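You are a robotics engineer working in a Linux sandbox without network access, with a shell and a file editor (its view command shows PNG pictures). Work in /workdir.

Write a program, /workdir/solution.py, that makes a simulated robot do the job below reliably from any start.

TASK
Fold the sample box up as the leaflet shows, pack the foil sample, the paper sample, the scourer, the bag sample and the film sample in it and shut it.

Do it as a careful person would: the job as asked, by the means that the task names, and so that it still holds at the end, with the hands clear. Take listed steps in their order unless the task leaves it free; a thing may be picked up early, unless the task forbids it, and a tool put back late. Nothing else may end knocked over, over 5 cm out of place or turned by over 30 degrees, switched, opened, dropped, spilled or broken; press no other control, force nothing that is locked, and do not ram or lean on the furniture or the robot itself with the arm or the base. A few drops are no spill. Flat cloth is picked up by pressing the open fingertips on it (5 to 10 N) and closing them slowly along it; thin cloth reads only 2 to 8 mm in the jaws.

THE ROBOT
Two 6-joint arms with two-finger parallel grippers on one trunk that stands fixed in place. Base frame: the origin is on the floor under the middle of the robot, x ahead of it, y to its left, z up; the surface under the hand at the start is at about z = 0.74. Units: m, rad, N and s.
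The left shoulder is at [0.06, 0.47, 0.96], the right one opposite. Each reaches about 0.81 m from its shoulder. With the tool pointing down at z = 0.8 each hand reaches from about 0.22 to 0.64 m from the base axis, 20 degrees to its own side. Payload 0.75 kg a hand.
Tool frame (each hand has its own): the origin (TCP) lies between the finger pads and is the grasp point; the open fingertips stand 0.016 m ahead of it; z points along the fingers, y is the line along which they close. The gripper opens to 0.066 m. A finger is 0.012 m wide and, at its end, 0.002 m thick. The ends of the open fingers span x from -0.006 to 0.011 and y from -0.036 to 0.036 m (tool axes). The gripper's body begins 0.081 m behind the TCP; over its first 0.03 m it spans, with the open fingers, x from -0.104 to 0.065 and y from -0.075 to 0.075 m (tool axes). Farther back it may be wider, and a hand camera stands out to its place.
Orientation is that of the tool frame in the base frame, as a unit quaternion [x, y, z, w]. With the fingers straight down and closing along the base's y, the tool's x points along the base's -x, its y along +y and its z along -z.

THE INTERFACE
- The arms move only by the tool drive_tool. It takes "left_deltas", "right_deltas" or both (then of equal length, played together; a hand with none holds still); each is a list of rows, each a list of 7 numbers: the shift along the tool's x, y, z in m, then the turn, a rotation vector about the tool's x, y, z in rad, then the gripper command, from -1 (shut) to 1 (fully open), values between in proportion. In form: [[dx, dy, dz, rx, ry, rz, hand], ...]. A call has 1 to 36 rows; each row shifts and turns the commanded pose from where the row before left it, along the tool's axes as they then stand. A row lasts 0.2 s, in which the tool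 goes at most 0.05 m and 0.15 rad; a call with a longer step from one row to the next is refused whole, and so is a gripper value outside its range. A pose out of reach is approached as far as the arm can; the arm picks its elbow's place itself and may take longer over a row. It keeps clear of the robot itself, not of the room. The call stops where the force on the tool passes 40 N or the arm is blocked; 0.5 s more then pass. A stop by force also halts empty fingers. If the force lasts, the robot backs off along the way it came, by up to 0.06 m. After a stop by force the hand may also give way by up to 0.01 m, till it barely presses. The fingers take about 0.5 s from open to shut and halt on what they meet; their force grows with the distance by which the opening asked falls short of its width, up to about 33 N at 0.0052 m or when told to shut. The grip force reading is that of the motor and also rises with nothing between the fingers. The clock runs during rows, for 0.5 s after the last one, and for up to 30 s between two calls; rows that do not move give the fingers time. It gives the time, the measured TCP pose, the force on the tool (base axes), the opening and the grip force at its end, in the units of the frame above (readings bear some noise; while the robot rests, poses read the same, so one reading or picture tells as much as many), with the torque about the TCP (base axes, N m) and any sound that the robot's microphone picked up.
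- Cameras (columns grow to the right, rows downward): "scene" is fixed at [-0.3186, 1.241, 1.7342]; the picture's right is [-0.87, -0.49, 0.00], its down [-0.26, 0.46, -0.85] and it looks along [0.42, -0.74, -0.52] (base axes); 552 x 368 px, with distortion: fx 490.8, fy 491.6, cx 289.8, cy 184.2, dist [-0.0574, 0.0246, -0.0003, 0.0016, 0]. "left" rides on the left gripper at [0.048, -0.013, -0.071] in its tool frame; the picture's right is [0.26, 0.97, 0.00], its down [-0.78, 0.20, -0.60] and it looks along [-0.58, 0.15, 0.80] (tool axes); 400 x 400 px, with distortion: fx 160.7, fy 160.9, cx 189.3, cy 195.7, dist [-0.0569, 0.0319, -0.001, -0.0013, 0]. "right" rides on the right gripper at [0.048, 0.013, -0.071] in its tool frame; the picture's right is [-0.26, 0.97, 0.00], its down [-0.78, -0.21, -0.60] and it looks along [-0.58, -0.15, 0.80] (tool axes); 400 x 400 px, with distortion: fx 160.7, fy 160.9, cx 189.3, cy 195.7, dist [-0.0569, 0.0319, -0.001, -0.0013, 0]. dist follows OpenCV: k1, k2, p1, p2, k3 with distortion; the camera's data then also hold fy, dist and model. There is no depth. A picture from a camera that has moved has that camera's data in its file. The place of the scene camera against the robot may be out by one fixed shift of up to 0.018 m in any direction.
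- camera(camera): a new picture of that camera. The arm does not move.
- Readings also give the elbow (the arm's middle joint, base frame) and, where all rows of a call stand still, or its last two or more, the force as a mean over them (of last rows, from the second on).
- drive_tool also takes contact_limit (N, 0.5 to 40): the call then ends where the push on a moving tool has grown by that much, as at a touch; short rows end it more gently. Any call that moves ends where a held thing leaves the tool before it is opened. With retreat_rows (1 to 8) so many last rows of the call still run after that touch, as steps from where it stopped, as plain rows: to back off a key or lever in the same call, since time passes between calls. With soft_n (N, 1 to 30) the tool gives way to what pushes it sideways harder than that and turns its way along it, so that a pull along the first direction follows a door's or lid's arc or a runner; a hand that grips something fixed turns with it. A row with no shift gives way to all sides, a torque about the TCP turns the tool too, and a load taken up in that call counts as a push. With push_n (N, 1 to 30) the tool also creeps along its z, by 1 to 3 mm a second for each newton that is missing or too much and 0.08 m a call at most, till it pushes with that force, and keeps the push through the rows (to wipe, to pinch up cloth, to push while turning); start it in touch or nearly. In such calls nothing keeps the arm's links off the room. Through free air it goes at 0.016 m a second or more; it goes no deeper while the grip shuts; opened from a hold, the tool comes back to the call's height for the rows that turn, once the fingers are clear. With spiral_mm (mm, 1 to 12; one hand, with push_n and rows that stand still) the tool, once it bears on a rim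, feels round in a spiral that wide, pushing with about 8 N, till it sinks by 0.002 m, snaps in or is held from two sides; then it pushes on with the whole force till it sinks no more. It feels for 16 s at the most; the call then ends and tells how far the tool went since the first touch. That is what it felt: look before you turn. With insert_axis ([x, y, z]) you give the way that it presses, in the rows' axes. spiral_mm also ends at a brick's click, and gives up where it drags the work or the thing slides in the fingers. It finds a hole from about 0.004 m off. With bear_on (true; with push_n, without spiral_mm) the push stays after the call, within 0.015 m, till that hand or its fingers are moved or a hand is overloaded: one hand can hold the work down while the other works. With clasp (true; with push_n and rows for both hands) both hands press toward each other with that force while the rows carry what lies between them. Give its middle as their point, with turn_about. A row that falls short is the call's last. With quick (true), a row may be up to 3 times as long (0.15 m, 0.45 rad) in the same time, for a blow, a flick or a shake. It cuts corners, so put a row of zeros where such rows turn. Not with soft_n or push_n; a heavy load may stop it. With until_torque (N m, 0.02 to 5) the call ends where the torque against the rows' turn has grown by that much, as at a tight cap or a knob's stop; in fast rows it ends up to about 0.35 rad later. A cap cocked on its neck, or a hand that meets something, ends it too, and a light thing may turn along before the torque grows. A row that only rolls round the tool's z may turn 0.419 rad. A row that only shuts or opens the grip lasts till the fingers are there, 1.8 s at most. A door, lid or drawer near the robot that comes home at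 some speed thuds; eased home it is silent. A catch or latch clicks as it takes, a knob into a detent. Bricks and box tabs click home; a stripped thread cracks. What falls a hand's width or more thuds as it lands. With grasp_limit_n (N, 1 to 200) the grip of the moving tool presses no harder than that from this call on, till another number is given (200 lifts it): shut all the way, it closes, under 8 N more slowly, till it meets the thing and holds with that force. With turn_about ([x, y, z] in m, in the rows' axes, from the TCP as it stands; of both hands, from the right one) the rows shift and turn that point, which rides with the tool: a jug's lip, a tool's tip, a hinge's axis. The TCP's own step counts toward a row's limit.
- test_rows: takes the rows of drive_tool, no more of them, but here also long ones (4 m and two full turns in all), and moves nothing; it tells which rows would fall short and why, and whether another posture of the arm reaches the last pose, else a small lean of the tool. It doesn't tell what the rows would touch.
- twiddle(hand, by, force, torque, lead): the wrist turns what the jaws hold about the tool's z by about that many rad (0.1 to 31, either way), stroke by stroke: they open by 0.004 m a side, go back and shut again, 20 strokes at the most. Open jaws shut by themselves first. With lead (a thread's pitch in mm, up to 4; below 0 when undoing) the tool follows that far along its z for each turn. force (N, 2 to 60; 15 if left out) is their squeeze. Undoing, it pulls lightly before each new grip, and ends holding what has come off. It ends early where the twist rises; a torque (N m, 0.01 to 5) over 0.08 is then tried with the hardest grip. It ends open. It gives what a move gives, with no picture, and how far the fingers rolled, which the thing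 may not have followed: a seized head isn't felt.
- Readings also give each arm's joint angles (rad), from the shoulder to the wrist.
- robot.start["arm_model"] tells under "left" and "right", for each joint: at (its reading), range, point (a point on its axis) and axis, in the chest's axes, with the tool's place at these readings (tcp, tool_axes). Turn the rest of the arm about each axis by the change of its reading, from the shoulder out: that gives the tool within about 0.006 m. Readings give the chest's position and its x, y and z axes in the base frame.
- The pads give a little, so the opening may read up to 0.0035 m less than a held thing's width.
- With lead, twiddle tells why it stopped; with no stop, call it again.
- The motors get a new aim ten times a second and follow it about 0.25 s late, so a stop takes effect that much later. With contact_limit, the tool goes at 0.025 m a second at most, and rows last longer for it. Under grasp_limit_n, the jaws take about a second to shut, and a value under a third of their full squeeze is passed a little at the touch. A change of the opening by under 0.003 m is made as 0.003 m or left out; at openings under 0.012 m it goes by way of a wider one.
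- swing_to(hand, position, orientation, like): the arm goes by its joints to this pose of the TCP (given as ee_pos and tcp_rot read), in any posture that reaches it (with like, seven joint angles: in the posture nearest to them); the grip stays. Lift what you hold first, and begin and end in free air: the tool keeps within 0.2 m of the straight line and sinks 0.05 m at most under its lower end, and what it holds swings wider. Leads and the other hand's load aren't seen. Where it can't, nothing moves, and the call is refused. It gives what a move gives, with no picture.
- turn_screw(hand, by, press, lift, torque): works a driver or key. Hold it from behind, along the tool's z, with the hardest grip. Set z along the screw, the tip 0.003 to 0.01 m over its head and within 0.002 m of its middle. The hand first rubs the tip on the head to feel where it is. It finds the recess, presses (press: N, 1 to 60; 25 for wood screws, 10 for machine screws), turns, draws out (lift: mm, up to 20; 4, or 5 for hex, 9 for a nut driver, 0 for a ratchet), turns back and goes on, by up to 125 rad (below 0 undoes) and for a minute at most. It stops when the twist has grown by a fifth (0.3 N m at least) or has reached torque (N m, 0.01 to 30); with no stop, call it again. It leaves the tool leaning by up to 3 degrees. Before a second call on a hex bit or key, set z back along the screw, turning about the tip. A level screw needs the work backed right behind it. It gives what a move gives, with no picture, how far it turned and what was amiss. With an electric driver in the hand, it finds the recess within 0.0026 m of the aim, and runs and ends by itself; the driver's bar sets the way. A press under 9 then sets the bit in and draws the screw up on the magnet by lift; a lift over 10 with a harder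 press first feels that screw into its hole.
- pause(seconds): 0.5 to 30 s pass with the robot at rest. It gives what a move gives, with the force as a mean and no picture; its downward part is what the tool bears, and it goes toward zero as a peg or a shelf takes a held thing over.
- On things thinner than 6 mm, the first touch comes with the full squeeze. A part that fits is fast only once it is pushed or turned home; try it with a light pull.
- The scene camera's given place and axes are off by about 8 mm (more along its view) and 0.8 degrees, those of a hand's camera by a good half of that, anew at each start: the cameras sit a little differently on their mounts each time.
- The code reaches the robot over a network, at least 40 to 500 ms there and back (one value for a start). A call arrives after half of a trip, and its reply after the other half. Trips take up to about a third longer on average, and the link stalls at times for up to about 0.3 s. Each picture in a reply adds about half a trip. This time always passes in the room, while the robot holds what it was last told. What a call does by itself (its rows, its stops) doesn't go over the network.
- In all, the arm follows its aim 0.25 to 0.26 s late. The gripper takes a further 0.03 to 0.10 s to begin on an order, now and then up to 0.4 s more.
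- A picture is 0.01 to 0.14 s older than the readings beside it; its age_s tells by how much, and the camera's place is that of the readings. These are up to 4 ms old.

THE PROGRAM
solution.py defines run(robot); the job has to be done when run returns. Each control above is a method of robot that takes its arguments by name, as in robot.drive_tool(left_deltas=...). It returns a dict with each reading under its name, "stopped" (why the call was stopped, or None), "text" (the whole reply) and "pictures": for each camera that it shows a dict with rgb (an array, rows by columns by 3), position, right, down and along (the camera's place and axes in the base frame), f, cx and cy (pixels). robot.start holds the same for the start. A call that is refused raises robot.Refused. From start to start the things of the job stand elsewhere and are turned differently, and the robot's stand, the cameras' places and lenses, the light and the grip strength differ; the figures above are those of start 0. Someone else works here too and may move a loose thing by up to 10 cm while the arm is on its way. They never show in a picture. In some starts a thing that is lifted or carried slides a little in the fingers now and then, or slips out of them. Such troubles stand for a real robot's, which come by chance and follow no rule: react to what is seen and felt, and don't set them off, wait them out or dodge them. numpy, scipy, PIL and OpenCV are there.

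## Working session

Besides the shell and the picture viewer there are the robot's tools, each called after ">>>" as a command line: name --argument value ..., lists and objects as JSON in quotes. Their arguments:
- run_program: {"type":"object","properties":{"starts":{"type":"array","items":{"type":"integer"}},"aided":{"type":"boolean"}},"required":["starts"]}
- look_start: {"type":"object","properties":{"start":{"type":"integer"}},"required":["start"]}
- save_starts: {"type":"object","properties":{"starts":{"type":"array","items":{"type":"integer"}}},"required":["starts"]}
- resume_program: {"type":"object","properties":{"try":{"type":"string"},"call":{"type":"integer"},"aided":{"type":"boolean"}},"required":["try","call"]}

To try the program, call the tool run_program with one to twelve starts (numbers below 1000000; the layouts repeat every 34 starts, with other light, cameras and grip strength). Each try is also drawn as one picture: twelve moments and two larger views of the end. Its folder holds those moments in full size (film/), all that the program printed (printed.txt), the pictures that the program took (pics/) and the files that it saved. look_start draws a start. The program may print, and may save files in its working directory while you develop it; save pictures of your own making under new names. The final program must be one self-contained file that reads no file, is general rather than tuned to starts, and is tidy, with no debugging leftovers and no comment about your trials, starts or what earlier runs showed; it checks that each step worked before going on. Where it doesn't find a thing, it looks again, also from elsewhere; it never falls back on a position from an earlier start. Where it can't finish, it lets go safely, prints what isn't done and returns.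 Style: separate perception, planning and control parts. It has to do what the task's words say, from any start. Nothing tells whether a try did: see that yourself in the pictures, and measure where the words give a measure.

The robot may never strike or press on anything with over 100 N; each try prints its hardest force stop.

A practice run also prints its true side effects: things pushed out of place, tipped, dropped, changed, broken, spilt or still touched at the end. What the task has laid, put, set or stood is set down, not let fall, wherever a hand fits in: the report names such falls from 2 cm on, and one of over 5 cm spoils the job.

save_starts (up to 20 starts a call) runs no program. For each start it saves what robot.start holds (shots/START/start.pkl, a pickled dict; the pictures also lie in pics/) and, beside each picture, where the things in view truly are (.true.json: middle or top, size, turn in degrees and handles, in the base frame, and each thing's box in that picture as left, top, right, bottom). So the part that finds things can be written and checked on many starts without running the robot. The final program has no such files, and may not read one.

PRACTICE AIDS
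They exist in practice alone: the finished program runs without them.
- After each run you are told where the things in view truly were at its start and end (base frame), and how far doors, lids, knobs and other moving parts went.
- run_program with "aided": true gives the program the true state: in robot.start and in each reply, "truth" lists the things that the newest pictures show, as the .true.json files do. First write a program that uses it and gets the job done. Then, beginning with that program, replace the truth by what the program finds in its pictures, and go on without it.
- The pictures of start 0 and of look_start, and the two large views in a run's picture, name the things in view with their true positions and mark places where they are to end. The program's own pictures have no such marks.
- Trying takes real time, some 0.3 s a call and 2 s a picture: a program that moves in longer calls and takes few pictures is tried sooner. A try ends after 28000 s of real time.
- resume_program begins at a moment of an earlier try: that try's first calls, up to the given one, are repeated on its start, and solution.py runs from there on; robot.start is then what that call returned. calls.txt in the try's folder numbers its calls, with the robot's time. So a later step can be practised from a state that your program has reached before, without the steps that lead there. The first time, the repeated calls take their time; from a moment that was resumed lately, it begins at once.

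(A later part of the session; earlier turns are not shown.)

```bash
cd /workdir && cat src/f_job.py src/e_moves2.py src/z_dev.py
```

```text
# ======================================================================================================
# The job
# ======================================================================================================

# The box is worked on at two places: near the robot for its far side, and further out for all the rest.
FAR_STATION, MAIN_STATION = np.array([335.0, 25.0, 0.0]), np.array([420.0, 30.0, -3.0])
PARKED = {"left": frame(aim(-30, 10), (360, 330, 980)), "right": frame(aim(30, 10), (360, -330, 980))}

# Tool poses (x, y, height, azimuth, lean, spin) over the flat blank that differ enough to show each joint's error.
CALIBRATION_POSES = {
    "left": [(370, 80, 270, 0, 0, 0), (300, -60, 200, -90, 30, 180), (360, 230, 300, -60, 60, -165),
             (460, 220, 140, -90, 45, -150), (310, 110, 170, -135, 60, -165), (310, 60, 200, -150, 60, -15),
             (390, 160, 110, -120, 60, 0), (320, 220, 110, -75, 30, 30), (440, 30, 170, 0, 60, 135),
             (460, 70, 110, -15, 45, 180)],
    "right": [(370, -80, 270, 0, 0, 0), (340, -90, 300, 150, 60, 180), (410, -250, 140, 90, 60, -135),
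              (340, -250, 140, 45, 15, 90), (300, 10, 140, 90, 45, 90), (380, -230, 110, 90, 60, 105),
              (320, -10, 110, 120, 60, 15), (450, -150, 170, 150, 15, -15), (400, -60, 170, -30, 45, 165),
              (460, -190, 300, 0, 45, -105)]}

# Views for finding samples (x, y, azimuth, lean): first the usual ones, then those for when one is missing.
SURVEYS = {"left": ([(450, 240, 90, 5), (450, 400, 90, 15)], [(580, 310, 45, 25), (330, 310, 90, 10), (420, 90, -45, 15)]),
           "right": ([(450, -310, -90, 5), (450, -450, -90, 15), (450, -590, -90, 35)],
                     [(580, -420, -60, 25), (330, -420, -90, 15), (420, -170, 45, 10), (400, -40, 45, 20)])}
SURVEY_AREAS = {"left": (220, 790, -60, 520), "right": (220, 790, -700, 120)}

# Views of the box: how far along its y from the part of interest, the tool's distance, azimuth, lean and spin.
BOX_VIEWS = {"left": [(30, 255, -40, 18, 35), (20, 235, -70, 30, 0)],
             "right": [(-30, 255, 40, 18, -35), (-20, 235, 70, 30, 0)]}

SidePlan = namedtuple("SidePlan", "station flip lift_at top sweep_at lean front_hold back_hold")
SIDE_PLANS = {
    "far": SidePlan(FAR_STATION, 1, 62, 39, 55, -20, Hold((-32, -47), 90, 27, 0, 20, 50), Hold((-30, 45), -90, 33, 0, 14, 50)),
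    "near": SidePlan(MAIN_STATION, -1, -55, 36, -50, 10, Hold((30, -30), 80, 28, 180, 20, 40), Hold((30, 30), -85, 30, 180, 14, 40))}
FRONT_HOLD = Hold((0, -55), 90, 28, 180, 20, 4)
LID_HOLD = Hold((0, -120), -80, 36, 90, 20, 2)
EAR_HOLDS = {"far": Hold((-55, 5), -85, 30, 180, 20, 2), "near": Hold((55, 5), -80, 30, 180, 20, 2)}
FLOOR_HOLD = Hold((0, -10), -90, 28, 180, 20, 2)
LIFTED = 10.5               # a panel raised by this angle has room for a finger under its edge


class Job:
    """The steps of the job, each repeated until a look shows that it has worked."""

    def __init__(self, robot):
        link = Link(robot)
        self.arms = {hand: Arm(hand, link) for hand in HANDS}
        self.left, self.right = self.arms.values()
        self.roles = dict.fromkeys(HANDS, "working")      # or "parked", or the Hold that it keeps
        self.table_hues = dict.fromkeys(HANDS)
        self.surveys = {}
        self.box = Box((400, 10, 0))
        self.lying = {}                                   # places of the samples on the table
        self.packed = {}                                  # poses, in the box frame, of those in the box
        self.latched = False

    def steps(self):
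        yield "find the blank and calibrate the arms", self.calibrate_arms
        yield "find the samples", self.find_samples
        yield "clear a space to work in", self.clear_space
        for end in ENDS:
            yield f"place the blank for its {end} side", lambda end=end: self.place_box(SIDE_PLANS[end].station)
            yield f"fold up the {end} side", lambda end=end: self.fold_side(end)
            yield f"fold in the {end} ears", lambda end=end: self.fold_ears(end)
        yield "raise the front wall", self.raise_front_wall
        yield "roll the inner wall over and latch it", self.latch_inner_wall
        yield "crease the lid's wings and flap", self.fold_wings_and_flap
        yield "raise the back wall", self.raise_back_wall
        for kind in KINDS:
            yield f"pack the {kind.name}", lambda kind=kind: self.pack(kind)
        yield "shut the lid", self.shut

    def until(self, done, action, tries=4, loose=None):
        """Repeats an action until it has had its effect. After a mishap the hands back off and look afresh."""
        reason = "it did not take"
        for _ in range(tries):
            if done():
                return
            try:
                action()
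            except Trouble as trouble:
                reason = str(trouble)
                print("Backing off:", reason)
                self.back_off()
                if loose is not None:
                    self.overview(loose)
        if not done():
            raise Trouble(reason)

    # ---- who does what

    def other(self, arm):
        return self.right if arm is self.left else self.left

    def free(self, arm):
        """Ends an arm's hold, if it has one, so that it can work."""
        if isinstance(self.roles[arm.hand], Hold):
            arm.rise(100)
        self.roles[arm.hand] = "working"
        return arm

    def park(self, arm):
        if self.roles[arm.hand] != "parked":
            self.free(arm).swing(PARKED[arm.hand])
            self.roles[arm.hand] = "parked"

    def alone(self, arm):
        """An arm, with the other one out of its way."""
        self.park(self.other(arm))
        return self.free(arm)

    def helped(self, arm, hold):
        """An arm, with the other one holding the box down for it."""
        helper = self.other(arm)
        if self.roles[helper.hand] != hold:
            self.park(arm)
            hold_down(self.free(helper), self.box, hold)
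            self.roles[helper.hand] = hold
        return self.free(arm)

    def back_off(self):
        """Lets go of the card and takes both hands up and away."""
        for arm in self.arms.values():
            if self.roles[arm.hand] != "parked":
                self.roles[arm.hand], arm.carrying = "working", False
                arm.restart()
                arm.stay(gap=min(OPEN, arm.gap + 14), wait=2)
                arm.rise(max(5.0, TABLE + 150 - arm.goal[2, 3]))
        for arm in self.arms.values():
            self.park(arm)

    # ---- looking

    def view(self, arm):
        return arm.photograph(self.table_hues[arm.hand])[0]

    def box_views(self, arm, panels):
        """Views of the box that favour these panels."""
        middles = [apply(inverse(self.box.pose) @ pose, [*PANELS[name].outline.mean(0), 0])
                   for name, pose in zip(PANELS, self.box.frames()) if name in panels]
        focus = np.mean(middles or [(0, -60 * arm.sign, 0)], 0) * [0.4, 0.7, 0]
        views = []
        for offset, height, *orientation in BOX_VIEWS[arm.hand]:
            arm.swing(self.box.pose @ view_pose(focus + [0, offset, 0], aim(*orientation), height))
            views.append(self.view(arm))
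        return views

    def update_box(self, views, loose):
        box, _ = track_box(views, self.box, loose)
        if box_agreement(views, box) < 0.85:
            searched, _ = track_box(views, search_box(views, self.box, 120, 30), loose)
            box = max(box, searched, key=lambda box: box_agreement(views, box))
            if box_agreement(views, box) < 0.7:
                raise Trouble("the box does not look as it should")
        ears = [name for name in loose if name.endswith(" ear") and box.angles[name] > 10]
        self.box = box.changed(angles={ear: angle_by_contrast(views, box, ear, 10, 110) for ear in ears})

    def look(self, arm, loose=None, expected=None):
        """Measures the box's place, and the creases in `loose` within their ranges."""
        self.box = self.box.changed(angles=expected)
        self.update_box(self.box_views(arm, loose or {}), loose or {})

    def overview(self, loose):
        views = [view for arm in self.arms.values() for view in self.box_views(self.alone(arm), loose)]
        self.update_box(views, loose)

    def calibrate_arms(self):
        """Finds each arm's errors from views of the flat blank. If that is moved meanwhile, the views are retaken."""
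        for _ in range(3):
            shots, misfits = [], []
            for hand, poses in CALIBRATION_POSES.items():
                arm, found = self.alone(self.arms[hand]), False
                for x, y, height, *orientation in poses:
                    try:
                        arm.swing(frame(aim(*orientation), (x, y, TABLE + height)))
                    except Trouble:
                        continue
                    if arm.gap < OPEN - 3:
                        arm.stay(gap=OPEN, wait=2)
                    view, q = arm.photograph(self.table_hues[hand])
                    guess = self.box if found else search_box([view], self.box, 130, 42)
                    edges = match_blank(view, guess)
                    if edges is not None:
                        self.table_hues[hand], found = view.table_hue, True
                        shots.append((arm, q, view, edges))
                        self.box, misfits = calibrate(shots, guess)
            good = [shot for shot, misfit in zip(shots, misfits) if misfit < 1]
            if all(sum(shot[0] is arm for shot in good) >= 7 for arm in self.arms.values()):
                self.box, _ = calibrate(good, self.box)
                return
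            for arm in self.arms.values():
                arm.errors = np.zeros(18)
        raise Trouble("the views of the blank do not agree")

    def survey(self, arm, spots):
        views = []
        for x, y, *orientation in spots:
            arm.swing(view_pose((x, y, TABLE), aim(*orientation), 270))
            views.append(self.view(arm))
        return views

    def seek(self, kinds):
        """Looks over one side of the table for these samples, from more places if one is missing."""
        arm, views = self.alone(self.arms[kinds[0].hand]), []
        for spots in SURVEYS[arm.hand]:
            views += self.survey(arm, spots)
            if arm is self.right:
                arm.barriers = [LEAFLET, wall_obstacle(find_wall(views))]
            found = {kind: find_sample(views, kind, SURVEY_AREAS[arm.hand]) for kind in kinds}
            if all(place is not None for place in found.values()):
                self.surveys[arm.hand] = views
                self.lying.update({kind.name: place for kind, place in found.items()})
                return
        raise Trouble("cannot find the " + " or the ".join(kind.name for kind in kinds if found[kind] is None))

    def find_samples(self):
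        for hand in reversed(HANDS):
            kinds = [kind for kind in KINDS if kind.hand == hand]
            self.until(lambda: kinds[0].name in self.lying, lambda: self.seek(kinds), 2)

    def spot(self, arm, kind):
        """Looks for a sample from where the hand is. Tells whether it still lies about where it did."""
        known = self.lying[kind.name]
        place = find_sample([self.view(arm)], kind, known[[0, 0, 1, 1]] + [-120, 120, -120, 120])
        if place is None:
            self.seek([kind])
            return False
        place[2] = known[2] + wrap(place[2] - known[2], 180)
        self.lying[kind.name] = place
        return np.linalg.norm(place[:2] - known[:2]) < 15 and abs(place[2] - known[2]) < 12

    # ---- carrying samples

    def sample_obstacles(self, without):
        return [sample_obstacle(kind, kind.pose(self.lying[kind.name]) if kind.name in self.lying
                                else self.box.pose @ self.packed[kind.name]) for kind in KINDS if kind is not without]

    def plan(self, kind, targets, rough):
        arm = self.arms[kind.hand]
        obstacles = FURNITURE + arm.barriers + box_obstacles(self.box) + self.sample_obstacles(kind)
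        return plan_carry(arm, kind, kind.pose(self.lying[kind.name]), targets, obstacles, rough)

    def carry(self, kind, plan, height):
        """Takes a sample to the plan's target. Tells whether it did; if the sample has moved, it doesn't."""
        arm = self.alone(self.arms[kind.hand])

        def take():
            return kind.pose(self.lying[kind.name]) @ plan.grip.take

        arm.opening = opening_for(kind)
        arm.glide(above(arm, take(), 150))
        if not self.spot(arm, kind):
            return False
        arm.move(above(arm, take(), 42))
        if not self.spot(arm, kind):
            return False
        pick_up(arm, kind, take(), height)
        self.view(arm)
        arm.glide(above(arm, plan.target @ plan.grip.held, height))
        self.view(arm)
        set_down(arm, kind, plan.target @ plan.grip.held)
        return True

    def set_aside(self, kind, barred):
        """Moves a sample to a free place within easy reach."""
        arm = self.arms[kind.hand]
        places = parking_places(arm, kind, self.lying[kind.name], self.sample_obstacles(kind), barred,
                                lambda points: shows_bare_table(self.surveys[kind.hand], points))
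        plan = self.plan(kind, [kind.pose(place) for place in places], True)
        if plan is None:
            raise Trouble(f"there is no way to take the {kind.name}")
        if self.carry(kind, plan, 45):
            self.lying[kind.name] = np.r_[plan.target[:2, 3], bearing(plan.target[:2, 0])]
            self.spot(arm, kind)

    def clear_space(self):
        barred = keep_out([self.box.place, FAR_STATION, MAIN_STATION])
        for kind in reversed(KINDS):
            self.until(lambda: clearances(footprint(kind, self.lying[kind.name]), barred).min() > 0,
                       lambda: self.set_aside(kind, barred), 5)

    def pack(self, kind):
        def action():
            arm = self.alone(self.arms[kind.hand])
            x, y, base = kind.slot
            targets = [self.box.pose @ frame(rot("z", yaw), (x, y, base + kind.height / 2)) for yaw in (90, -90)]
            plan = self.plan(kind, targets, False)
            if plan is None:
                self.set_aside(kind, keep_out([self.box.place] * 2))
            elif self.carry(kind, plan, 95 if arm is self.left else 145):
                self.view(arm)
                self.packed[kind.name] = inverse(self.box.pose) @ plan.target
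                del self.lying[kind.name]

        self.until(lambda: kind.name in self.packed, action, 6)

    # ---- folding

    def place_box(self, station):
        def easy_spot(arm, spots):
            def poses(spot):
                return [fingertip_at(on_table(*place), (*spot, CARD), DOWN) for place in (self.box.place, station)]

            return min(spots, key=lambda spot: max(max(arm.stretch(pose) - 535, abs(pose[0, 3] - 385) - 95, 0) for pose in poses(spot)))

        def action():
            spots = {self.left: easy_spot(self.left, [(x, y) for y in range(30, 166, 15) for x in (-20, 20, -50, 50)]),
                     self.right: easy_spot(self.right, [(x, y) for y in (-210, -240, -180, -270) for x in (0, 30, -30, 60, -60)])}
            for arm in spots:
                self.free(arm)
            drag(self.box, station, spots)
            self.box = self.box.changed(station)
            self.look(self.alone(self.left))

        self.look(self.alone(self.left))
        self.until(lambda: (np.abs(self.box.place - station) < [12, 14, 4]).all(), action, loose={})

    def raise_edge(self, arm, name, *settings, **options):
        """Lifts a flat panel's edge far enough for a finger to get under it."""
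        def action():
            lift(self.alone(arm), self.box, name, *settings, **options)
            self.look(arm, loose, {name: 15})

        loose = {name: (0, 44)}
        self.until(lambda: self.box.angles[name] > LIFTED, action, 5, loose)

    def fold_side(self, end):
        def action():
            overfold(self.helped(self.left, plan.front_hold), self.box, side, plan.sweep_at, plan.flip, 163, plan.lean)
            self.look(self.left, loose, {side: 86, **dict.fromkeys(ears, -25)})

        plan, side, ears = SIDE_PLANS[end], f"{end} side", [f"{end} front ear", f"{end} back ear"]
        loose = {side: (0, 110), **dict.fromkeys(ears, (-60, 20))}
        self.raise_edge(self.left, side, plan.lift_at, plan.flip, plan.top)
        self.until(lambda: self.box.angles[side] > 76, action, loose=loose)

    def fold_ears(self, end):
        plan = SIDE_PLANS[end]
        for arm, ear, hold in ((self.left, f"{end} front ear", plan.front_hold), (self.right, f"{end} back ear", plan.back_hold)):
            def action():
                twist_ear(self.helped(arm, hold), self.box, ear)
                self.look(arm, loose, {ear: 83})

            loose = {ear: (-60, 110), f"{end} side": (60, 110)}
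            self.until(lambda: self.box.angles[ear] > 70, action, loose=loose)

    def raise_front_wall(self):
        def turn():
            turn_inner_wall(self.helped(self.left, FRONT_HOLD), self.box)
            self.look(self.left, {"inner wall": (0, 90)}, {"inner wall": 57})

        def hoist():
            hoist_front_wall(self.helped(self.left, FRONT_HOLD), self.box)
            self.look(self.left, loose, {"front wall": 20})

        loose = {"front wall": (0, 50), "inner wall": (0, 90)}
        self.raise_edge(self.left, "inner wall", 0, 1, 45, inset=3, squeeze=9)
        self.until(lambda: front_slope(self.box) > 42, turn, loose=loose)
        self.until(lambda: self.box.angles["front wall"] > 14, hoist, loose=loose)

    def latch_inner_wall(self):
        def action():
            roll_front_wall(self.helped(self.left, FRONT_HOLD), self.box)
            self.latched = latch_front_wall(self.left, self.free(self.right), self.box)
            self.look(self.alone(self.left), dict.fromkeys(["far side", "near side", "front wall"], (70, 100)),
                      dict.fromkeys(["front wall", "wall top", "inner wall", "far front ear", "near front ear"], 90))

        self.until(lambda: self.latched, action, 1)

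    def fold_wings_and_flap(self):
        def fold(name, least, move, *settings):
            def action():
                move(self.helped(self.right, LID_HOLD), self.box, name, *settings)
                self.look(self.right, loose, {name: least + 12})

            loose = {name: (0, 120)}
            self.until(lambda: self.box.angles[name] > least, action, loose=loose)

        for name, along in (("near wing", 245), ("far wing", -245), ("flap", 0)):
            self.raise_edge(self.right, name, along, -1, 33)
        fold("near wing", 80, overfold, 245, -1, 175)
        fold("far wing", 80, overfold, -245, 1, 175)
        fold("flap", 44, crease_flap, 112)

    def square_ear(self, ear, hold):
        """An ear that overhangs the back wall's crease would jam the wall."""
        def action():
            push_ear(self.helped(self.right, hold), self.box, ear)
            self.look(self.right, loose, {ear: 90})

        loose = {ear: (60, 110)}
        self.until(lambda: self.box.angles[ear] > 84.5, action, loose=loose)

    def raise_back_wall(self):
        def action():
            hoist_back_wall(self.helped(self.right, FLOOR_HOLD), self.box)
            self.look(self.right, {"back wall": (0, 44)}, {"back wall": 18})

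        for end in ENDS:
            self.square_ear(f"{end} back ear", EAR_HOLDS[end])
        self.until(lambda: self.box.angles["back wall"] > 14, action, loose={"back wall": (0, 60)})

    def shut(self):
        self.look(self.alone(self.right))
        self.park(self.right)
        shut_lid(self.free(self.left), self.free(self.right), self.box)
        self.look(self.alone(self.right), {"lid": (30, 94)}, {"back wall": 89, "lid": 91, "flap": 88, "far wing": 90, "near wing": 90})
        self.park(self.right)


def run(robot):
    job = Job(robot)
    steps = list(job.steps())
    for number, (name, step) in enumerate(steps):
        try:
            step()
        except Trouble as trouble:
            print(f"Could not {name}: {trouble}.")
            print("Not done:", "; ".join(name for name, _ in steps[number:]))
            job.back_off()
            return
    print("The box is folded, packed and shut.")
# ------------------------------------------------------------------------------------------------------
# Moves with a sample
# ------------------------------------------------------------------------------------------------------

SAMPLE_SQUEEZE = 8.0


def pick_up(arm, kind, pose, height):
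    """From just over a sample: comes down, takes it lightly and lifts it."""
    arm.correct()
    arm.descend(shift(z=22) @ pose, shift(z=8) @ pose, pose)
    arm.stay(gap=0, wait=6, grasp_limit_n=SAMPLE_SQUEEZE)
    if not kind.width - 9 < arm.gap < kind.width + 8:
        raise Trouble(f"the jaws missed the {kind.name}")
    arm.carrying = True
    arm.move(shift(z=12) @ pose, step=6)
    arm.relax()
    arm.move(above(arm, pose, height), step=20)
    if arm.gap < kind.width - 9:
        raise Slipped(f"the {kind.name} has slipped out")


def set_down(arm, kind, pose):
    """From over its place: lowers the sample until it lies, lets go and lifts the hand."""
    arm.move(shift(z=min(arm.goal[2, 3] - pose[2, 3], 72)) @ pose, step=20)
    arm.correct()
    arm.descend(shift(z=30) @ pose, shift(z=12) @ pose, shift(z=0.5) @ pose)
    arm.carrying = False
    arm.stay(gap=kind.width + 6, wait=3)
    arm.move(shift(z=25) @ pose, step=10)
    arm.relax()
    arm.move(shift(z=70) @ pose, above(arm, pose, 150))




# ---------------- dev hooks
import pickle, traceback, sys, io
_out=open('out.txt','w'); _T={}; _log=[]; _n=[0]; _looks=[]; _job=[None]
def P(*a): print(*a,file=_out,flush=True)
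_NAMES={n:n.replace('far','left').replace('near','right').replace('wing','lid wing').replace('flap','lid flap') for n in PANELS}
def _note(r):
    for t in r.get('truth',None) or []: _T[t['name'].replace('sample box ','')]={**t,'n':_n[0]}
_call=Link.call
def _logged(self,control,**k):
    _n[0]+=1
    r=_call(self,control,**k); _note(r)
    _log.append((_n[0],control,k,{a:b for a,b in r.items() if a not in('pictures','truth')},dict(_T)))
    if r.get('stopped') or 'out of reach' in r['text']: P('  #%d STOP'%_n[0],(r['stopped'] or [l for l in r['text'].split('\n') if 'out of reach' in l][0])[:130])
    for l in r['text'].split('\n'):
        if l.startswith('heard'): P('  #%d'%_n[0],l)
    return r
Link.call=_logged
_photo=Arm.photograph
def _photograph(self,table_hue=None):
    v,q=_photo(self,table_hue); v.tag=len(_looks)
    _looks.append(dict(n=_n[0],hand=self.hand,picture=self.link.readings['pictures'][self.hand],camera=v.camera,hue=v.table_hue,q=q,tool=self.true_pose(q),gap=self.gap,truth=dict(_T),box=(_job[0].box.place,_job[0].box.angles),step=_job[0].step,lying=dict(_job[0].lying)))
    return v,q
Arm.photograph=_photograph
def _ab(n): return ''.join(w[0] for w in n.split())+('d' if n=='lid' else '')
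def _true_place():
    b=_T.get('sample box'); return None if b is None else np.array([b['centre'][0]*1000,b['centre'][1]*1000,wrap(b['yaw']+180)])
_update=Job.update_box
def _update_box(self,views,loose):
    before=self.box
    for v in views: _looks[v.tag].update(loose=loose,group=views[0].tag)
    try: _update(self,views,loose)
    finally:
        b=self.box; tp=_true_place(); tr=lambda n:_T.get(_NAMES[n],{}).get('now')
        names=[n for n in PANELS if n in loose or (tr(n) is not None and abs(tr(n)-b.angles[n])>4.5 and _T[_NAMES[n]]['n']>_n[0]-4)]
        P('  #%d t%.0f'%(_n[0],self.left.link.readings['time']),np.round(b.place,1).tolist(),'' if tp is None else 'e(%.0f %.0f %.1f)'%tuple(b.place-tp),'a%.2f'%box_agreement(views,b),' '.join('%s%s=%.0f%s'%('' if n in loose else '~',_ab(n),b.angles[n],'' if tr(n) is None else '/%.0f'%tr(n)) for n in names))
Job.update_box=_update_box
def _wrap_move(name):
    f=globals()[name]
    def g(*a,**k):
        r=f(*a,**k); P('  #%d %s'%(_n[0],name),*[x for x in a if isinstance(x,str)],*[x.name for x in a if isinstance(x,Kind)],'' if r is None else r,*(['g%.1f'%a[0].gap] if name=='pick_up' else [])); return r
    globals()[name]=g
for _name in ('pick_up','latch_front_wall','push_ear'): _wrap_move(_name)
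_print=print
def print(*a,**k):
    if 'file' not in k: _print(' !',*[str(x)[:150] for x in a],file=_out,flush=True)
    _print(*a,**k)
class _Pk(pickle.Pickler):
    def persistent_id(s,o):
        if isinstance(o,type) and globals().get(o.__name__) is o and o.__module__==Job.__module__: return o.__name__
        if o is _job[0].left.link.robot: return 'robot'
def _save(job,k):
    r=job.left.link.readings; keep=r.pop('pictures',None)
    with open('state_%d.pkl'%_n[0],'wb') as f: _Pk(f).dump((job,k,_n[0],_T))
    r['pictures']=keep
def _load(f,robot):
    class U(pickle.Unpickler):
        def persistent_load(s,p): return robot if p=='robot' else globals()[p]
    return U(open(f,'rb')).load()
def run(robot):
    if RESUME:
        job,first,_n[0],T=_load('/workdir/runs/%s/state_%d.pkl'%RESUME,robot); _T.update(T)
    else: job,first=Job(robot),0
    _job[0]=job; _note(robot.start)
    try:
        for k,(name,step) in list(enumerate(job.steps()))[first:]:
            if STOP and STOP in name: break
            job.step=name; P('%d #%d t%.0f %s'%(k,_n[0],job.left.link.readings['time'],name)); step(); _save(job,k+1)
            if k==0: P('  cal',np.round(job.box.place,1),'' if _true_place() is None else np.round(job.box.place-_true_place(),1),*[np.degrees(a.errors[:6]).round(1) for a in job.arms.values()])
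            if k==1: P('  ',*['%s%s'%(n[:2],np.round(p-([*np.array(_T[n]['centre'][:2])*1000,_T[n]['yaw']] if n in _T else 0)).astype(int)) for n,p in job.lying.items()])
    except Trouble as e:
        P('FAILED',e)
        if type(robot).__name__=='Mock': raise
        job.left.link.call('camera',camera='scene')
    except Exception:
        if type(robot).__name__=='Mock': raise
        P(traceback.format_exc()[-900:])
    finally:
        P('end #%d t%.0f'%(_n[0],job.left.link.readings['time']),' '.join('%s=%.0f'%(_ab(n),_T[m]['now']) for n,m in _NAMES.items() if m in _T and 'now' in _T[m]))
        pickle.dump(_log,open('log.pkl','wb')); pickle.dump(_looks,open('looks.pkl','wb'))
```

```bash
cd /workdir && cat src/c_perception.py src/d_planning.py
```

```text
# ======================================================================================================
# Perception
# ======================================================================================================

CARD_HUE = np.array([0.27, -0.095])     # log(R/G) and log(B/G) of the card, less those of the table
FINE = 3                                # silhouettes are drawn this much finer than the picture

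Edges = namedtuple("Edges", "chosen pixels normals")


def camera_of(picture):
    """Pose of a picture's camera as the robot gives it."""
    left, _, right = np.linalg.svd(np.array([picture["right"], picture["down"], picture["along"]], float).T)
    return frame(left @ right, np.array(picture["position"]) * 1000)


def sample_at(image, pixels):
    """The image's values at these pixels; nan outside it."""
    return map_coordinates(image, [pixels[..., 1], pixels[..., 0]], order=1, cval=np.nan)


class View:
    """A picture, with its colours taken relative to the table's and the pose of its camera."""

    def __init__(self, picture, camera, table_hue=None):
        self.lens = {key: picture[key] for key in ("f", "fy", "cx", "cy", "dist")}
        self.camera = camera
        logs = np.log(cv2.GaussianBlur(picture["rgb"].astype(np.float32), (0, 0), 0.7) + 6)
        self.light, hue = logs.max(2), logs[..., ::2] - logs[..., 1:2]
        self.table_hue = self.find_table_hue(hue) if table_hue is None else table_hue
        self.hue = hue - self.table_hue.astype(np.float32)
        red, blue = self.hue[..., 0], self.hue[..., 1]
        along, across = np.moveaxis(self.hue @ np.array([CARD_HUE, CARD_HUE[::-1] * [-1, 1]]).T, -1, 0) / (CARD_HUE @ CARD_HUE)
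        lit = self.light > 3.9
        # Card in the shade is a deeper brown than card in the light, whereas the robot's dark parts are grey.
        known = (lit & (blue < np.maximum(0.12 - 0.7 * red, -0.02)) & (blue > np.minimum(-0.13 - 1.2 * red, -0.18))
                 & (red > -0.1) & (red < 0.38 - 0.3 * blue) & ((red < 0.12) | (self.light - 2 * blue > 4.55)))
        self.card = np.where(known, np.clip(red / 0.26, 0, 1), np.nan).astype(np.float32)
        self.shade = np.where(known, self.light, np.nan).astype(np.float32)
        strangeness = np.hypot(across, along - np.clip(along, 0, 1.2))
        self.other = np.where(lit, np.clip((strangeness - 0.15) / 0.3, 0, 1), np.nan).astype(np.float32)
        self.bare = np.where(lit, known & (red < 0.07), np.nan).astype(np.float32)

    def coloured(self, kind):
        """Where the picture has the colour that tells this kind of sample."""
        within = [((self.hue > bounds[::2]) & (self.hue < bounds[1::2])).all(2) for bounds in kind.hues]
        return (np.any(within, 0) & (self.light > 3.9)).astype(np.float32)

    def find_table_hue(self, hue):
        """The hue that is common on the work area together with the card's."""
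        grid = np.mgrid[220:600:5, -500:450:5].reshape(2, -1).T
        pixels = self.project(np.c_[grid, np.full(len(grid), TABLE)])
        hues = np.stack([sample_at(hue[..., k], pixels) for k in (0, 1)], 1)[sample_at(self.light, pixels) > 4.1]
        counts = cv2.GaussianBlur(np.histogram2d(*hues.T, 200, [[-1, 1]] * 2)[0], (0, 0), 2)
        pairs = counts * np.roll(counts, -np.round(CARD_HUE * 100).astype(int), (0, 1))
        table = (np.array(np.unravel_index(pairs.argmax(), pairs.shape)) + 0.5) / 100 - 1
        near = hues[np.linalg.norm(hues - table, axis=1) < 0.07]
        return np.median(near, 0) if len(near) else table

    def project(self, points, camera=None):
        """Pixels of base-frame points; points behind the camera fall far outside the picture."""
        local = apply(inverse(self.camera if camera is None else camera), points)
        flat = local[..., :2] / np.maximum(local[..., 2:], 1.0)
        flat *= 2.5 / np.maximum(np.linalg.norm(flat, axis=-1, keepdims=True), 2.5)
        x, y = flat[..., 0], flat[..., 1]
        k1, k2, p1, p2, k3 = self.lens["dist"]
        r2 = x * x + y * y
        radial = 1 + r2 * (k1 + r2 * (k2 + r2 * k3))
        return np.stack([self.lens["f"] * (x * radial + 2 * p1 * x * y + p2 * (r2 + 2 * x * x)) + self.lens["cx"],
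                         self.lens["fy"] * (y * radial + p1 * (r2 + 2 * y * y) + 2 * p2 * x * y) + self.lens["cy"]], -1)

    def draw(self, shape, pixels, fine=1):
        """The silhouette of a shape whose edge points lie at these pixels."""
        mask = np.zeros(np.array(self.light.shape) * fine, np.uint8)
        corners = np.round(((pixels + 0.5) * fine - 0.5) * 16).astype(np.int32)
        for piece in shape.pieces:
            cv2.fillConvexPoly(mask, cv2.convexHull(corners[piece]), 1, shift=4)
        return mask

    def outline(self, shape, frames, camera=None):
        """The shape's edge points that lie on its silhouette, with the outward normals there."""
        pixels = self.project(shape.placed(frames), camera)
        along = self.project(shape.placed(frames, along=1.0), camera) - pixels
        normals = along[:, ::-1] * [1, -1] / (np.linalg.norm(along, axis=1, keepdims=True) + 1e-9)
        mask = self.draw(shape, pixels, FINE)

        def covered(offset):
            spots = (pixels + offset * normals + 0.5) * FINE - 0.5
            return map_coordinates(mask, spots.T[::-1], order=0, cval=1).astype(int)

        sense = covered(-3) - covered(3)
        normals *= sense[:, None]
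        chosen = np.flatnonzero(shape.plain & (sense != 0) & (covered(0.7) == 0))
        return Edges(chosen, pixels[chosen], normals[chosen])

    def misfit(self, shape, frames, edges, camera=None):
        """By how many pixels the shape's edge points miss the edges found for them."""
        pixels = self.project(shape.placed(frames, edges.chosen), camera)
        return ((pixels - edges.pixels) * edges.normals).sum(1)


def find_edges(member, outline, reach):
    """Moves an outline's points along their normals to where `member` falls from 1 to 0."""
    offsets = np.arange(-reach - 3.5, reach + 3.6, 0.5)
    profile = sample_at(member, outline.pixels[:, None] + offsets[:, None] * outline.normals[:, None])
    windows = np.lib.stride_tricks.sliding_window_view(profile, 13, axis=1)
    fall = np.nan_to_num(windows @ np.array([1, 1, 1, 1, 1, 1, 0, -1, -1, -1, -1, -1, -1]) / 6)
    offsets = offsets[6:-6]
    best = 1 + (fall * np.exp(-(offsets / reach) ** 2 / 5))[:, 1:-1].argmax(1)
    before, peak, after = (fall[np.arange(len(best)), best + k] for k in (-1, 0, 1))
    good = (peak > 0.4) & (np.minimum(before, after) > 0.3) & (np.maximum(before, after) < peak + 0.03)
    offset = offsets[best] + np.clip((after - before) / np.maximum(2 * peak - before - after, 1e-3) / 4, -0.5, 0.5)
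    return Edges(outline.chosen[good], (outline.pixels + offset[:, None] * outline.normals)[good], outline.normals[good])


def agreement(member, outline):
    """Counts the outline's points that the picture bears out and those that it contradicts."""
    inner, outer = (sample_at(member, outline.pixels + k * outline.normals) for k in (-3, 3))
    return np.array([((inner > 0.5) & (outer < 0.5)).sum(), ((inner < 0.4) | (outer > 0.8)).sum()])


def box_agreement(views, box):
    """The share of the box's visible outline that these views bear out."""
    agreed, contradicted = sum(agreement(view.card, view.outline(box.shape, box.frames())) for view in views)
    return agreed / (agreed + contradicted + 3)


def search_box(views, box, span, turn):
    """The place, within `span` and `turn` of the box's, at which its silhouette covers the card best."""
    step = span / 12
    moves = np.mgrid[-span:span + 1:step, -span:span + 1:step, 0:1].reshape(3, -1).T
    yaws = box.place[2] + np.linspace(-turn, turn, 2 * int(turn / step * 3) + 1)
    scores = np.zeros((len(yaws), len(moves)))
    for view in views:
        votes = np.nan_to_num(2 * view.card - 1)
        for k, yaw in enumerate(yaws):
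            frames = box.changed(np.r_[box.place[:2], yaw]).frames()
            outline = view.outline(box.shape, frames)
            points = box.shape.placed(frames, outline.chosen[::2])
            outward = 1.2 * step * outline.normals[::2] @ view.camera[:3, :2].T
            for side in (-1, 1):
                pixels = view.project(points + side * outward + moves[:, None])
                scores[k] -= side * np.nansum(sample_at(votes, pixels), 1)
    k, best = np.unravel_index((scores - np.linalg.norm(moves, axis=1) / 50).argmax(), scores.shape)
    return box.changed(np.r_[box.place[:2] + moves[best, :2], yaws[k]])


def match_blank(view, box):
    """Finds the flat blank's edges in a view whose camera pose is only roughly known; None if it isn't there."""
    frames, values = box.frames(), np.zeros(6)

    def camera(values):
        return view.camera @ frame(turned(values[:3]), values[3:])

    for reach in (30, 20, 14, 9, 6, 4, 3, 3):
        edges = find_edges(view.card, view.outline(box.shape, frames, camera(values)), reach)
        if len(edges.chosen) < 25:
            return None
        values, _ = robust_fit(lambda v: view.misfit(box.shape, frames, edges, camera(v)), values, 0,
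                               [0.1] * 3 + [15] * 3, max(0.5, reach / 4), 3)
    agreed, contradicted = agreement(view.card, view.outline(box.shape, frames, camera(values)))
    return edges if contradicted < 0.1 * agreed else None


def calibrate(shots, box):
    """Fits the arms' errors and the blank's place to shots of (linkage, joint readings, view, edges).

    Sets the errors, and returns the box and each shot's typical misfit in pixels.
    """
    arms = list(dict.fromkeys(shot[0] for shot in shots))

    def misfits(values):
        frames, errors = box.changed(values[:3]).frames(), dict(zip(arms, values[3:].reshape(-1, 18)))
        return [view.misfit(box.shape, frames, edges, arm.camera_pose(q, errors[arm])) for arm, q, view, edges in shots]

    values = np.concatenate([box.place] + [arm.errors for arm in arms])
    prior, spread = np.r_[box.place, np.zeros(18 * len(arms))], np.r_[200, 200, 50, np.tile(Linkage.ERROR_SPREAD, len(arms))]
    for scale in (8, 2, 0.7):
        values, _ = robust_fit(lambda v: np.concatenate(misfits(v)), values, prior, spread, scale)
    for arm, errors in zip(arms, values[3:].reshape(-1, 18)):
        arm.errors = errors
    return box.changed(values[:3]), [np.percentile(np.abs(misfit), 75) for misfit in misfits(values)]


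def track_box(views, box, loose):
    """Refits the box's place and the creases in `loose`, each of which is sought within its range of angles."""
    votes = [np.nan_to_num(2 * view.card - 1) for view in views]

    def cover(box):
        points = box.shape.placed(box.frames())
        return sum(vote[view.draw(box.shape, view.project(points)) > 0].sum() for view, vote in zip(views, votes))

    def varied(values):
        return box.changed(values[:3], dict(zip(loose, values[3:])))

    for name, (low, high) in loose.items():
        expected = box.angles[name]
        box = max((box.changed(angles={name: angle}) for angle in np.arange(low, high + 1, 4)),
                  key=lambda trial: cover(trial) - abs(trial.angles[name] - expected))
    values = prior = np.r_[box.place, [box.angles[name] for name in loose]]
    for reach in (10, 7, 5, 3, 3):
        found = [find_edges(view.card, view.outline(box.shape, varied(values).frames()), reach) for view in views]

        def misfits(values):
            frames = varied(values).frames()
            return np.concatenate([view.misfit(box.shape, frames, edges) for view, edges in zip(views, found)])

        values, doubt = robust_fit(misfits, values, prior, [8, 8, 3] + [8] * len(loose), max(0.6, reach / 4))
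    return varied(values), doubt


def angle_by_contrast(views, box, name, low, high):
    """The angle of a panel that stands in front of other card, where its edges show as changes of brightness."""
    chosen = box.shape.pieces[list(PANELS).index(name)]

    def contrast(view, frames):
        pixels, ahead = (view.project(box.shape.placed(frames, chosen, along)) for along in (0.0, 1.0))
        lengths = np.linalg.norm(ahead - pixels, axis=1)
        normals = (ahead - pixels)[:, ::-1] * [1, -1] / (lengths[:, None] + 1e-9)
        change = sample_at(view.shade, pixels + 1.5 * normals) - sample_at(view.shade, pixels - 1.5 * normals)
        return np.nansum(np.sqrt(lengths) * np.minimum(np.abs(change), 0.3))

    return max(range(low, high + 1), key=lambda angle: sum(contrast(view, box.changed(angles={name: angle}).frames()) for view in views))


def search_sample(view, kind, area, base=0.0):
    """The best place for a sample within an area (x0, x1, y0, y1), and its score from 0 to 2."""
    cell, rim = 4, 100
    xs, ys = np.arange(area[0] - rim, area[1] + rim, cell), np.arange(area[2] - rim, area[3] + rim, cell)
    pixels = view.project(np.stack(np.meshgrid(xs, ys, TABLE + base + 0.6 * kind.height, indexing="ij"), -1)[:, :, 0])
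    other, colour = (np.nan_to_num(sample_at(image, pixels)) for image in (view.other, view.coloured(kind)))
    offsets, inside = np.moveaxis(np.mgrid[-96:97:cell, -96:97:cell], 0, -1), np.s_[rim // cell:-rim // cell]
    best = (-1.0, None)
    for yaw in range(0, 180, 6):
        beyond = (np.abs(offsets @ rot("z", yaw)[:2, :2]) - kind.size[:2] / 2).max(2)
        body, ring = (mask / mask.sum() for mask in (beyond < 0, (beyond > 6) & (beyond < 20)))
        score = (cv2.filter2D(other, -1, body - ring) + np.minimum(cv2.filter2D(colour, -1, body) / kind.share, 1))[inside, inside]
        i, j = np.unravel_index(score.argmax(), score.shape)
        if score[i, j] > best[0]:
            best = (float(score[i, j]), np.array([xs[inside][i], ys[inside][j], yaw], float))
    return best


def fit_sample(view, kind, pose_of, values, spread):
    """Refines the values from which `pose_of` gives a sample's pose, by the sample's outline."""
    prior = values
    for reach in (12, 8, 5, 4):
        edges = find_edges(view.other, view.outline(kind.shape, pose_of(values)[None]), reach)
        if len(edges.chosen) < 8:
            break
        values, _ = robust_fit(lambda v: view.misfit(kind.shape, pose_of(v)[None], edges), values, prior, spread, reach / 4)
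    return values


def find_sample(views, kind, area, base=0.0):
    """The place (x, y, yaw) of a sample within an area, from the view that shows it best; None if none does."""
    (score, place), view = max(((search_sample(view, kind, area, base), view) for view in views), key=lambda hit: hit[0][0])
    if score < 1.3:
        return None
    return fit_sample(view, kind, lambda place: kind.pose(place, base), place, [8, 8, 6])


def shows_bare_table(views, points):
    """Whether each of these points is seen as bare table in one of the views."""
    return np.any([sample_at(view.bare, view.project(points)) > 0.5 for view in views], 0).all()


def find_wall(views):
    """The line (x, y, yaw) along which the bare table ends at the wall on the robot's right."""
    def score(place):
        strips = [apply(on_table(*place), [(x, y, 0) for x in range(-200, 301, 10)]) for y in (6, 18, -6, -18)]
        return sum(np.nansum([1, 1, -1, -1] @ sample_at(view.bare, view.project(np.array(strips)))) for view in views)

    return max(((450, y, yaw) for y in range(-540, -840, -6) for yaw in range(-12, 13, 2)), key=score)


# ======================================================================================================
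# Planning
# ======================================================================================================

OPEN = 66.0                 # widest opening of the jaws
TIP = 16.0                  # the fingertips stand this far ahead of the tool's origin
TIP_EDGES = (-0.5, 8.5)     # their extent along the tool's x
TIP_MIDDLE = 4.0


def aim(azimuth, lean, spin=0):
    """Tool orientation with the fingers leaning from straight down toward an azimuth, spun about themselves."""
    return rot("z", azimuth) @ rot("y", -lean) @ DOWN @ rot("z", spin)


def fingertip_at(base, point, rotation, x=TIP_MIDDLE, y=0.0):
    """Tool pose that puts the spot (x, y) of the fingertips' plane on a point; both given in the frame `base`."""
    return base @ frame(rotation, point) @ shift(-x, -y, -TIP)


def lowest_edge(rotation):
    """Where along the tool's x the fingertip comes lowest."""
    slope = rotation[2, 0]
    return TIP_MIDDLE if abs(slope) < 0.02 else TIP_EDGES[int(slope < 0)]


def straddle(base, outward, point, tilt, gap, flip, finger, lean=0):
    """Tool pose with the jaws open along the direction `outward` of the frame `base`.

    The tip of the inner (-1) or outer (1) finger lies at `point` = (outward, sideways, up). `tilt` raises
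    the outer finger, `lean` turns the tool about the jaws' line, and `flip` picks one of the two spins.
    """
    rotation = rot("y", -tilt) @ rot("x", lean) @ np.array([[0, flip, 0], [flip, 0, 0], [0, 0, -1.0]])
    return fingertip_at(base @ frame(rot("z", outward)), point, rotation, lowest_edge(rotation), finger * flip * (gap + 1) / 2)


@lru_cache(maxsize=None)
def gripper_points(gap):
    """Points on the gripper's surface, in the tool frame."""
    points = []
    for back in (0, 6, 13, 22, 33, 47, 63, 85):
        spread = min(back, 63) / 63
        for x in np.linspace(-0.5 - 26 * spread, 8.5 + 22 * spread, 3):
            points += [(x, side * (gap / 2 + depth), TIP - back) for side in (1, -1) for depth in (0, 2 + 29 * spread)]
    points += itertools.product((-22, 22), np.linspace(-75, 75, 7), (-77, -100))
    points += itertools.product((45, 65), (-22, 0, 22), (-66, -100))
    points += itertools.product((-60, -88, -115), (-28, 0, 28), (-95, -138))
    points += [(*(38 * polar(angle)), z) for angle in range(0, 360, 45) for z in (-130, -165, -200, -230)]
    return np.array(points, float)


def view_pose(target, rotation, height):
    """Tool pose whose camera, free of the fingers, looks along them at a target `height` ahead of the tool."""
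    return frame(rotation, np.array(target) - rotation @ [40, 0, height])


Obstacle = namedtuple("Obstacle", "pose low high")
Grip = namedtuple("Grip", "cost take held")
Carry = namedtuple("Carry", "cost grip target")

FURNITURE = [Obstacle(np.eye(4), (-500, -1000, 0), (1500, 1000, TABLE)),          # the table
             Obstacle(np.eye(4), (-500, -1000, 0), (175, 1000, 865)),             # the robot's platform
             Obstacle(np.eye(4), (0, 380, 0), (150, 560, 1020)),                  # its shoulders
             Obstacle(np.eye(4), (0, -560, 0), (150, -380, 1020))]
LEAFLET = Obstacle(np.eye(4), (610, -170, 0), (900, 110, TABLE + 200))            # the zone behind the work area
REACH = 582.0               # farthest that a wrist goes from its shoulder
GRIP_DEPTH = 15.0           # how far the fingertips reach down a sample's sides


def box_obstacles(box):
    """The box's panels; the outer walls are thickened outward so that no point slips through them."""
    thin = ("floor", "wall top", "inner wall")
    return [Obstacle(pose, (*panel.outline.min(0), 0 if name in thin or "ear" in name else -20), (*panel.outline.max(0), CARD))
            for pose, (name, panel) in zip(box.frames(), PANELS.items())]


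def wall_obstacle(line):
    return Obstacle(on_table(*line), (-1000, -500, 0), (1000, 5, 2000))


def sample_obstacle(kind, pose):
    """A lying sample, less the little by which a finger's sloping back may nudge it aside."""
    return Obstacle(pose, (0, 3, 0) - kind.size / 2, kind.size / 2 - (0, 3, 0))


def clearances(points, obstacles):
    """Each point's distance from the nearest obstacle; below zero inside one."""
    least = np.full(len(points), np.inf)
    for pose, low, high in obstacles:
        local = apply(inverse(pose), points)
        beyond = np.maximum(low - local, local - high)
        least = np.minimum(least, np.linalg.norm(np.maximum(beyond, 0), axis=1) + np.minimum(beyond.max(1), 0))
    return least


def gripper_fits(pose, gap, obstacles):
    points = gripper_points(gap)
    return (clearances(apply(pose, points), obstacles) > np.where(points[:, 2] > -50, 0.5, 10)).all()


def kept_clear(arm, pose):
    """The pose, drawn toward the middle of the arm's work area as far as it takes to pass its barriers."""
    points, inward = gripper_points(OPEN), np.array([380, 0.6 * arm.shoulder[1], pose[2, 3]]) - pose[:3, 3]
    for part in np.linspace(0, 1, 25):
        drawn = shift(*part * inward) @ pose
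        if clearances(apply(drawn, points), arm.barriers).min() > 12:
            break
    return drawn


def above(arm, pose, height):
    """The pose raised, and drawn toward the shoulder as far as the arm's reach asks."""
    raised = shift(z=height) @ pose
    inward = (arm.shoulder - raised[:3, 3]) * [1, 1, 0]
    excess = max(0.0, arm.stretch(raised) - max(arm.stretch(pose), 560))
    return shift(*inward / np.linalg.norm(inward) * 1.1 * excess) @ raised


def strain(arm, pose):
    """How awkward a pose is for an arm: 0 where it is easy, infinite where it is out of reach."""
    stretch = arm.stretch(pose)
    if stretch > REACH:
        return np.inf
    postures = [arm.joints_for(pose), arm.joints_for(above(arm, pose, 140))]
    if any(q is None or q[4] < 0.3 or arm.room(q) < 0.12 for q in postures):
        return np.inf
    return max(0.0, stretch - 535) / 12 + 8 * max(0.0, 0.55 - min(q[4] for q in postures))


def grips(kind, rough):
    """Ways to take a sample across its width, as tool poses in its frame: when taking and once it is held.

    Rough grips come askew or off the middle, so that the sample turns into line as the jaws shut.
    """
    slants = itertools.product((0, -10, 10, -18, 18), (0, -15, 15, -28, 28), (0, -25, 25)) if rough else [(0, 0, 0)]
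    for (tilt, skew, offset), spin, lean in itertools.product(slants, (0, 180), range(-48, 49, 6 + 6 * rough)):
        if abs(offset) < kind.length / 4:
            square = aim(0, lean, spin)
            point = (offset + 5 * sin(lean), 0, kind.height / 2 - GRIP_DEPTH - (kind.height - 22))
            held = fingertip_at(np.eye(4), point, square, lowest_edge(square))
            take = shift(z=25 * abs(sin(tilt)) - 3 * bool(tilt)) @ frame(rot("z", skew) @ rot("x", tilt)) @ held
            yield Grip(abs(lean) / 15 + abs(tilt) / 4 + abs(skew) / 8 + abs(offset) / 12, take, held)


def opening_for(kind):
    """The jaws' opening for coming down over a sample."""
    return min(OPEN, kind.width + 30)


def plan_carry(arm, kind, source, targets, obstacles, rough=False):
    """The easiest way to take a sample at one pose and set it down at one of several; None if there is none."""
    takes = sorted(((grip.cost + strain(arm, source @ grip.take), grip) for grip in grips(kind, rough)), key=lambda t: t[0])
    best = Carry(np.inf, None, None)
    for cost, grip in takes:
        if cost >= best.cost:
            break
        if not gripper_fits(source @ grip.take, opening_for(kind), obstacles):
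            continue
        for target in targets:
            put = target @ grip.held
            total = cost + strain(arm, put)
            if total < best.cost and gripper_fits(put, kind.width + 3, obstacles):
                best = Carry(total, grip, target)
    return best if best.grip else None


def footprint(kind, place, margin=0):
    """Points on the table under a lying sample, and as far around it as `margin`."""
    grid = np.mgrid[-0.5:0.51:0.125, -0.5:0.51:0.25, 0:1].reshape(3, -1).T
    return apply(on_table(*place), grid * (kind.size + 2 * margin))


def keep_out(route):
    """Where no sample may lie while the flat blank goes along a route of places and is worked on at its stops."""
    passes = [(first + (last - first) * part, 12) for first, last in zip(route, route[1:]) for part in np.linspace(0, 1, 6)]
    return [Obstacle(pose, np.array(low) - margin, np.array(high) + margin)
            for place, margin in passes + [(stop, 36) for stop in route[1:]] for pose, low, high in box_obstacles(Box(place))]


def parking_places(arm, kind, now, others, barred, is_bare, count=8):
    """Free places within easy reach where a sample may wait, the handiest first."""
    def cost(place):
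        reach = np.linalg.norm(place[:2] - arm.shoulder[:2])
        return np.linalg.norm(place[:2] - now[:2]) + 3 * max(0, reach - 440) + abs(wrap(place[2] - now[2], 180))

    places = itertools.product(range(320, 561, 20), -arm.sign * np.arange(300, 621, 15), range(0, 180, 30))
    free = (place for place in sorted(np.array(list(places), float), key=cost)
            if footprint(kind, place)[:, 0].min() > 270 and is_bare(footprint(kind, place, 12))
            and clearances(footprint(kind, place), others).min() > 40 and clearances(footprint(kind, place), barred).min() > 6)
    return [place + [0, 0, turn] for place in itertools.islice(free, count) for turn in (0, 180)]
```

```bash
cd /workdir && cat dev/lk.py; cat dev/o.sh; cat mk.sh; ls runs | tail -12; ls runs/090_start42
```

```text
exec(open('/workdir/dev/lib.py').read())
def rundir(r): return sorted(glob.glob('/workdir/runs/%s*'%r))[-1]
def looks(r): return pickle.load(open(rundir(r)+'/looks.pkl','rb'))
def log(r): return pickle.load(open(rundir(r)+'/log.pkl','rb'))
def view_of(l): return View(l['picture'],l['camera'],l['hue'])
NAMES={n:n.replace('far','left').replace('near','right').replace('wing','lid wing').replace('flap','lid flap') for n in PANELS}
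def true_angles(l): return {n:l['truth'][m]['now'] for n,m in NAMES.items() if m in l['truth'] and 'now' in l['truth'][m]}
def tbox(l,off=(2,7.7,.6)):
    b=l['truth']['sample box']; return Box(np.array([b['centre'][0]*1000,b['centre'][1]*1000,wrap(b['yaw']+180)])+off,true_angles(l))
def draw_all(l,box,k=2,crop=None,alledges=False):
    v=view_of(l); o=v.outline(box.shape,box.frames()); im=cv2.resize(l['picture']['rgb'],None,fx=k,fy=k,interpolation=cv2.INTER_CUBIC)
    inner,outer=(sample_at(v.card,o.pixels+j*o.normals) for j in (-3,3))
    if alledges:
        for p in v.project(box.shape.placed(box.frames())): cv2.circle(im,(int((p[0]+.5)*k),int((p[1]+.5)*k)),0,(0,0,255),-1)
    for p,i,u in zip(o.pixels,inner,outer): cv2.circle(im,(int((p[0]+.5)*k),int((p[1]+.5)*k)),1,(0,255,0) if i>.5 and u<.5 else (255,0,0) if i<.4 or u>.6 else (255,255,0),-1)
    return im if crop is None else im[:crop*k]
class _U(pickle.Unpickler):
    def persistent_load(s,p): return None if p=='robot' else globals()[p]
def state(r,n=None):
    fs=sorted(glob.glob(rundir(r)+'/state_*.pkl'),key=lambda f:int(f.split('_')[-1][:-4]))
    return _U(open(fs[-1] if n is None else rundir(r)+'/state_%d.pkl'%n,'rb')).load()[0]
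def trace(r,a,b,hands=HANDS,parts=(),off=None):
    job=state(r); G=log(r); L=looks(r)
    g=[l for l in L if 'group' in l][1]; off=np.array(g['box'][0])-tbox(g,0).place if off is None else off
    for n,c,k,rep,T in G:
        if a<=n<=b and 'time' in rep:
            box=tbox(dict(truth=T),off); s=''
            for h in hands:
                q=np.delete(np.array(rep[h+'_joint angles']),2); p=apply(inverse(box.pose)@job.arms[h].true_pose(q),[4,0,16])
                s+=' %s(%.0f %.0f %.0f)g%.0f/%.0f F(%.0f %.0f %.0f)'%(h[0],*p,rep[h+'_finger_gap']*1000,rep[h+'_grasp_force'],*rep[h+'_ft_force'])
            print(n,c[:2],'t%.0f'%rep['time'],'[%.0f %.0f %.1f]'%tuple(box.place),s,*['%.0f'%box.angles[p] for p in parts],rep['stopped'] or '')
# show out.txt of the last N runs, last K lines each
for d in $(ls -d /workdir/runs/* | tail -${1:-1}); do echo "== $(basename $d)"; tail -${2:-200} $d/out.txt | sed 's/ (the readings are.*//; s/; the commanded pose.*//; s/\[[-0-9., ]*\] e(/e(/' | cut -c1-170; done
#!/bin/sh
# sh mk.sh [final | STOP [RUN CALL]]
cd /workdir; cat src/[a-f]_*.py > solution.py
[ "$1" = final ] && exit
cat src/z_dev.py >> solution.py
if [ -n "$2" ]; then echo "RESUME=('$2',$3)" >> solution.py; else echo "RESUME=None" >> solution.py; fi
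echo "STOP='$1'" >> solution.py
[ -f src/zz_exp.py ] && cat src/zz_exp.py >> solution.py
exit 0
085_start8
086_start8
087_start8
088_start8
089_start39
089_start43
089_start48
090_start34
090_start36
090_start39
090_start42
090_start43
calls.txt
film
film.png
log.pkl
looks.pkl
out.txt
pics
printed.txt
solution.py
state_103.pkl
state_135.pkl
state_154.pkl
state_212.pkl
state_270.pkl
state_311.pkl
state_42.pkl
state_53.pkl
state_70.pkl
```

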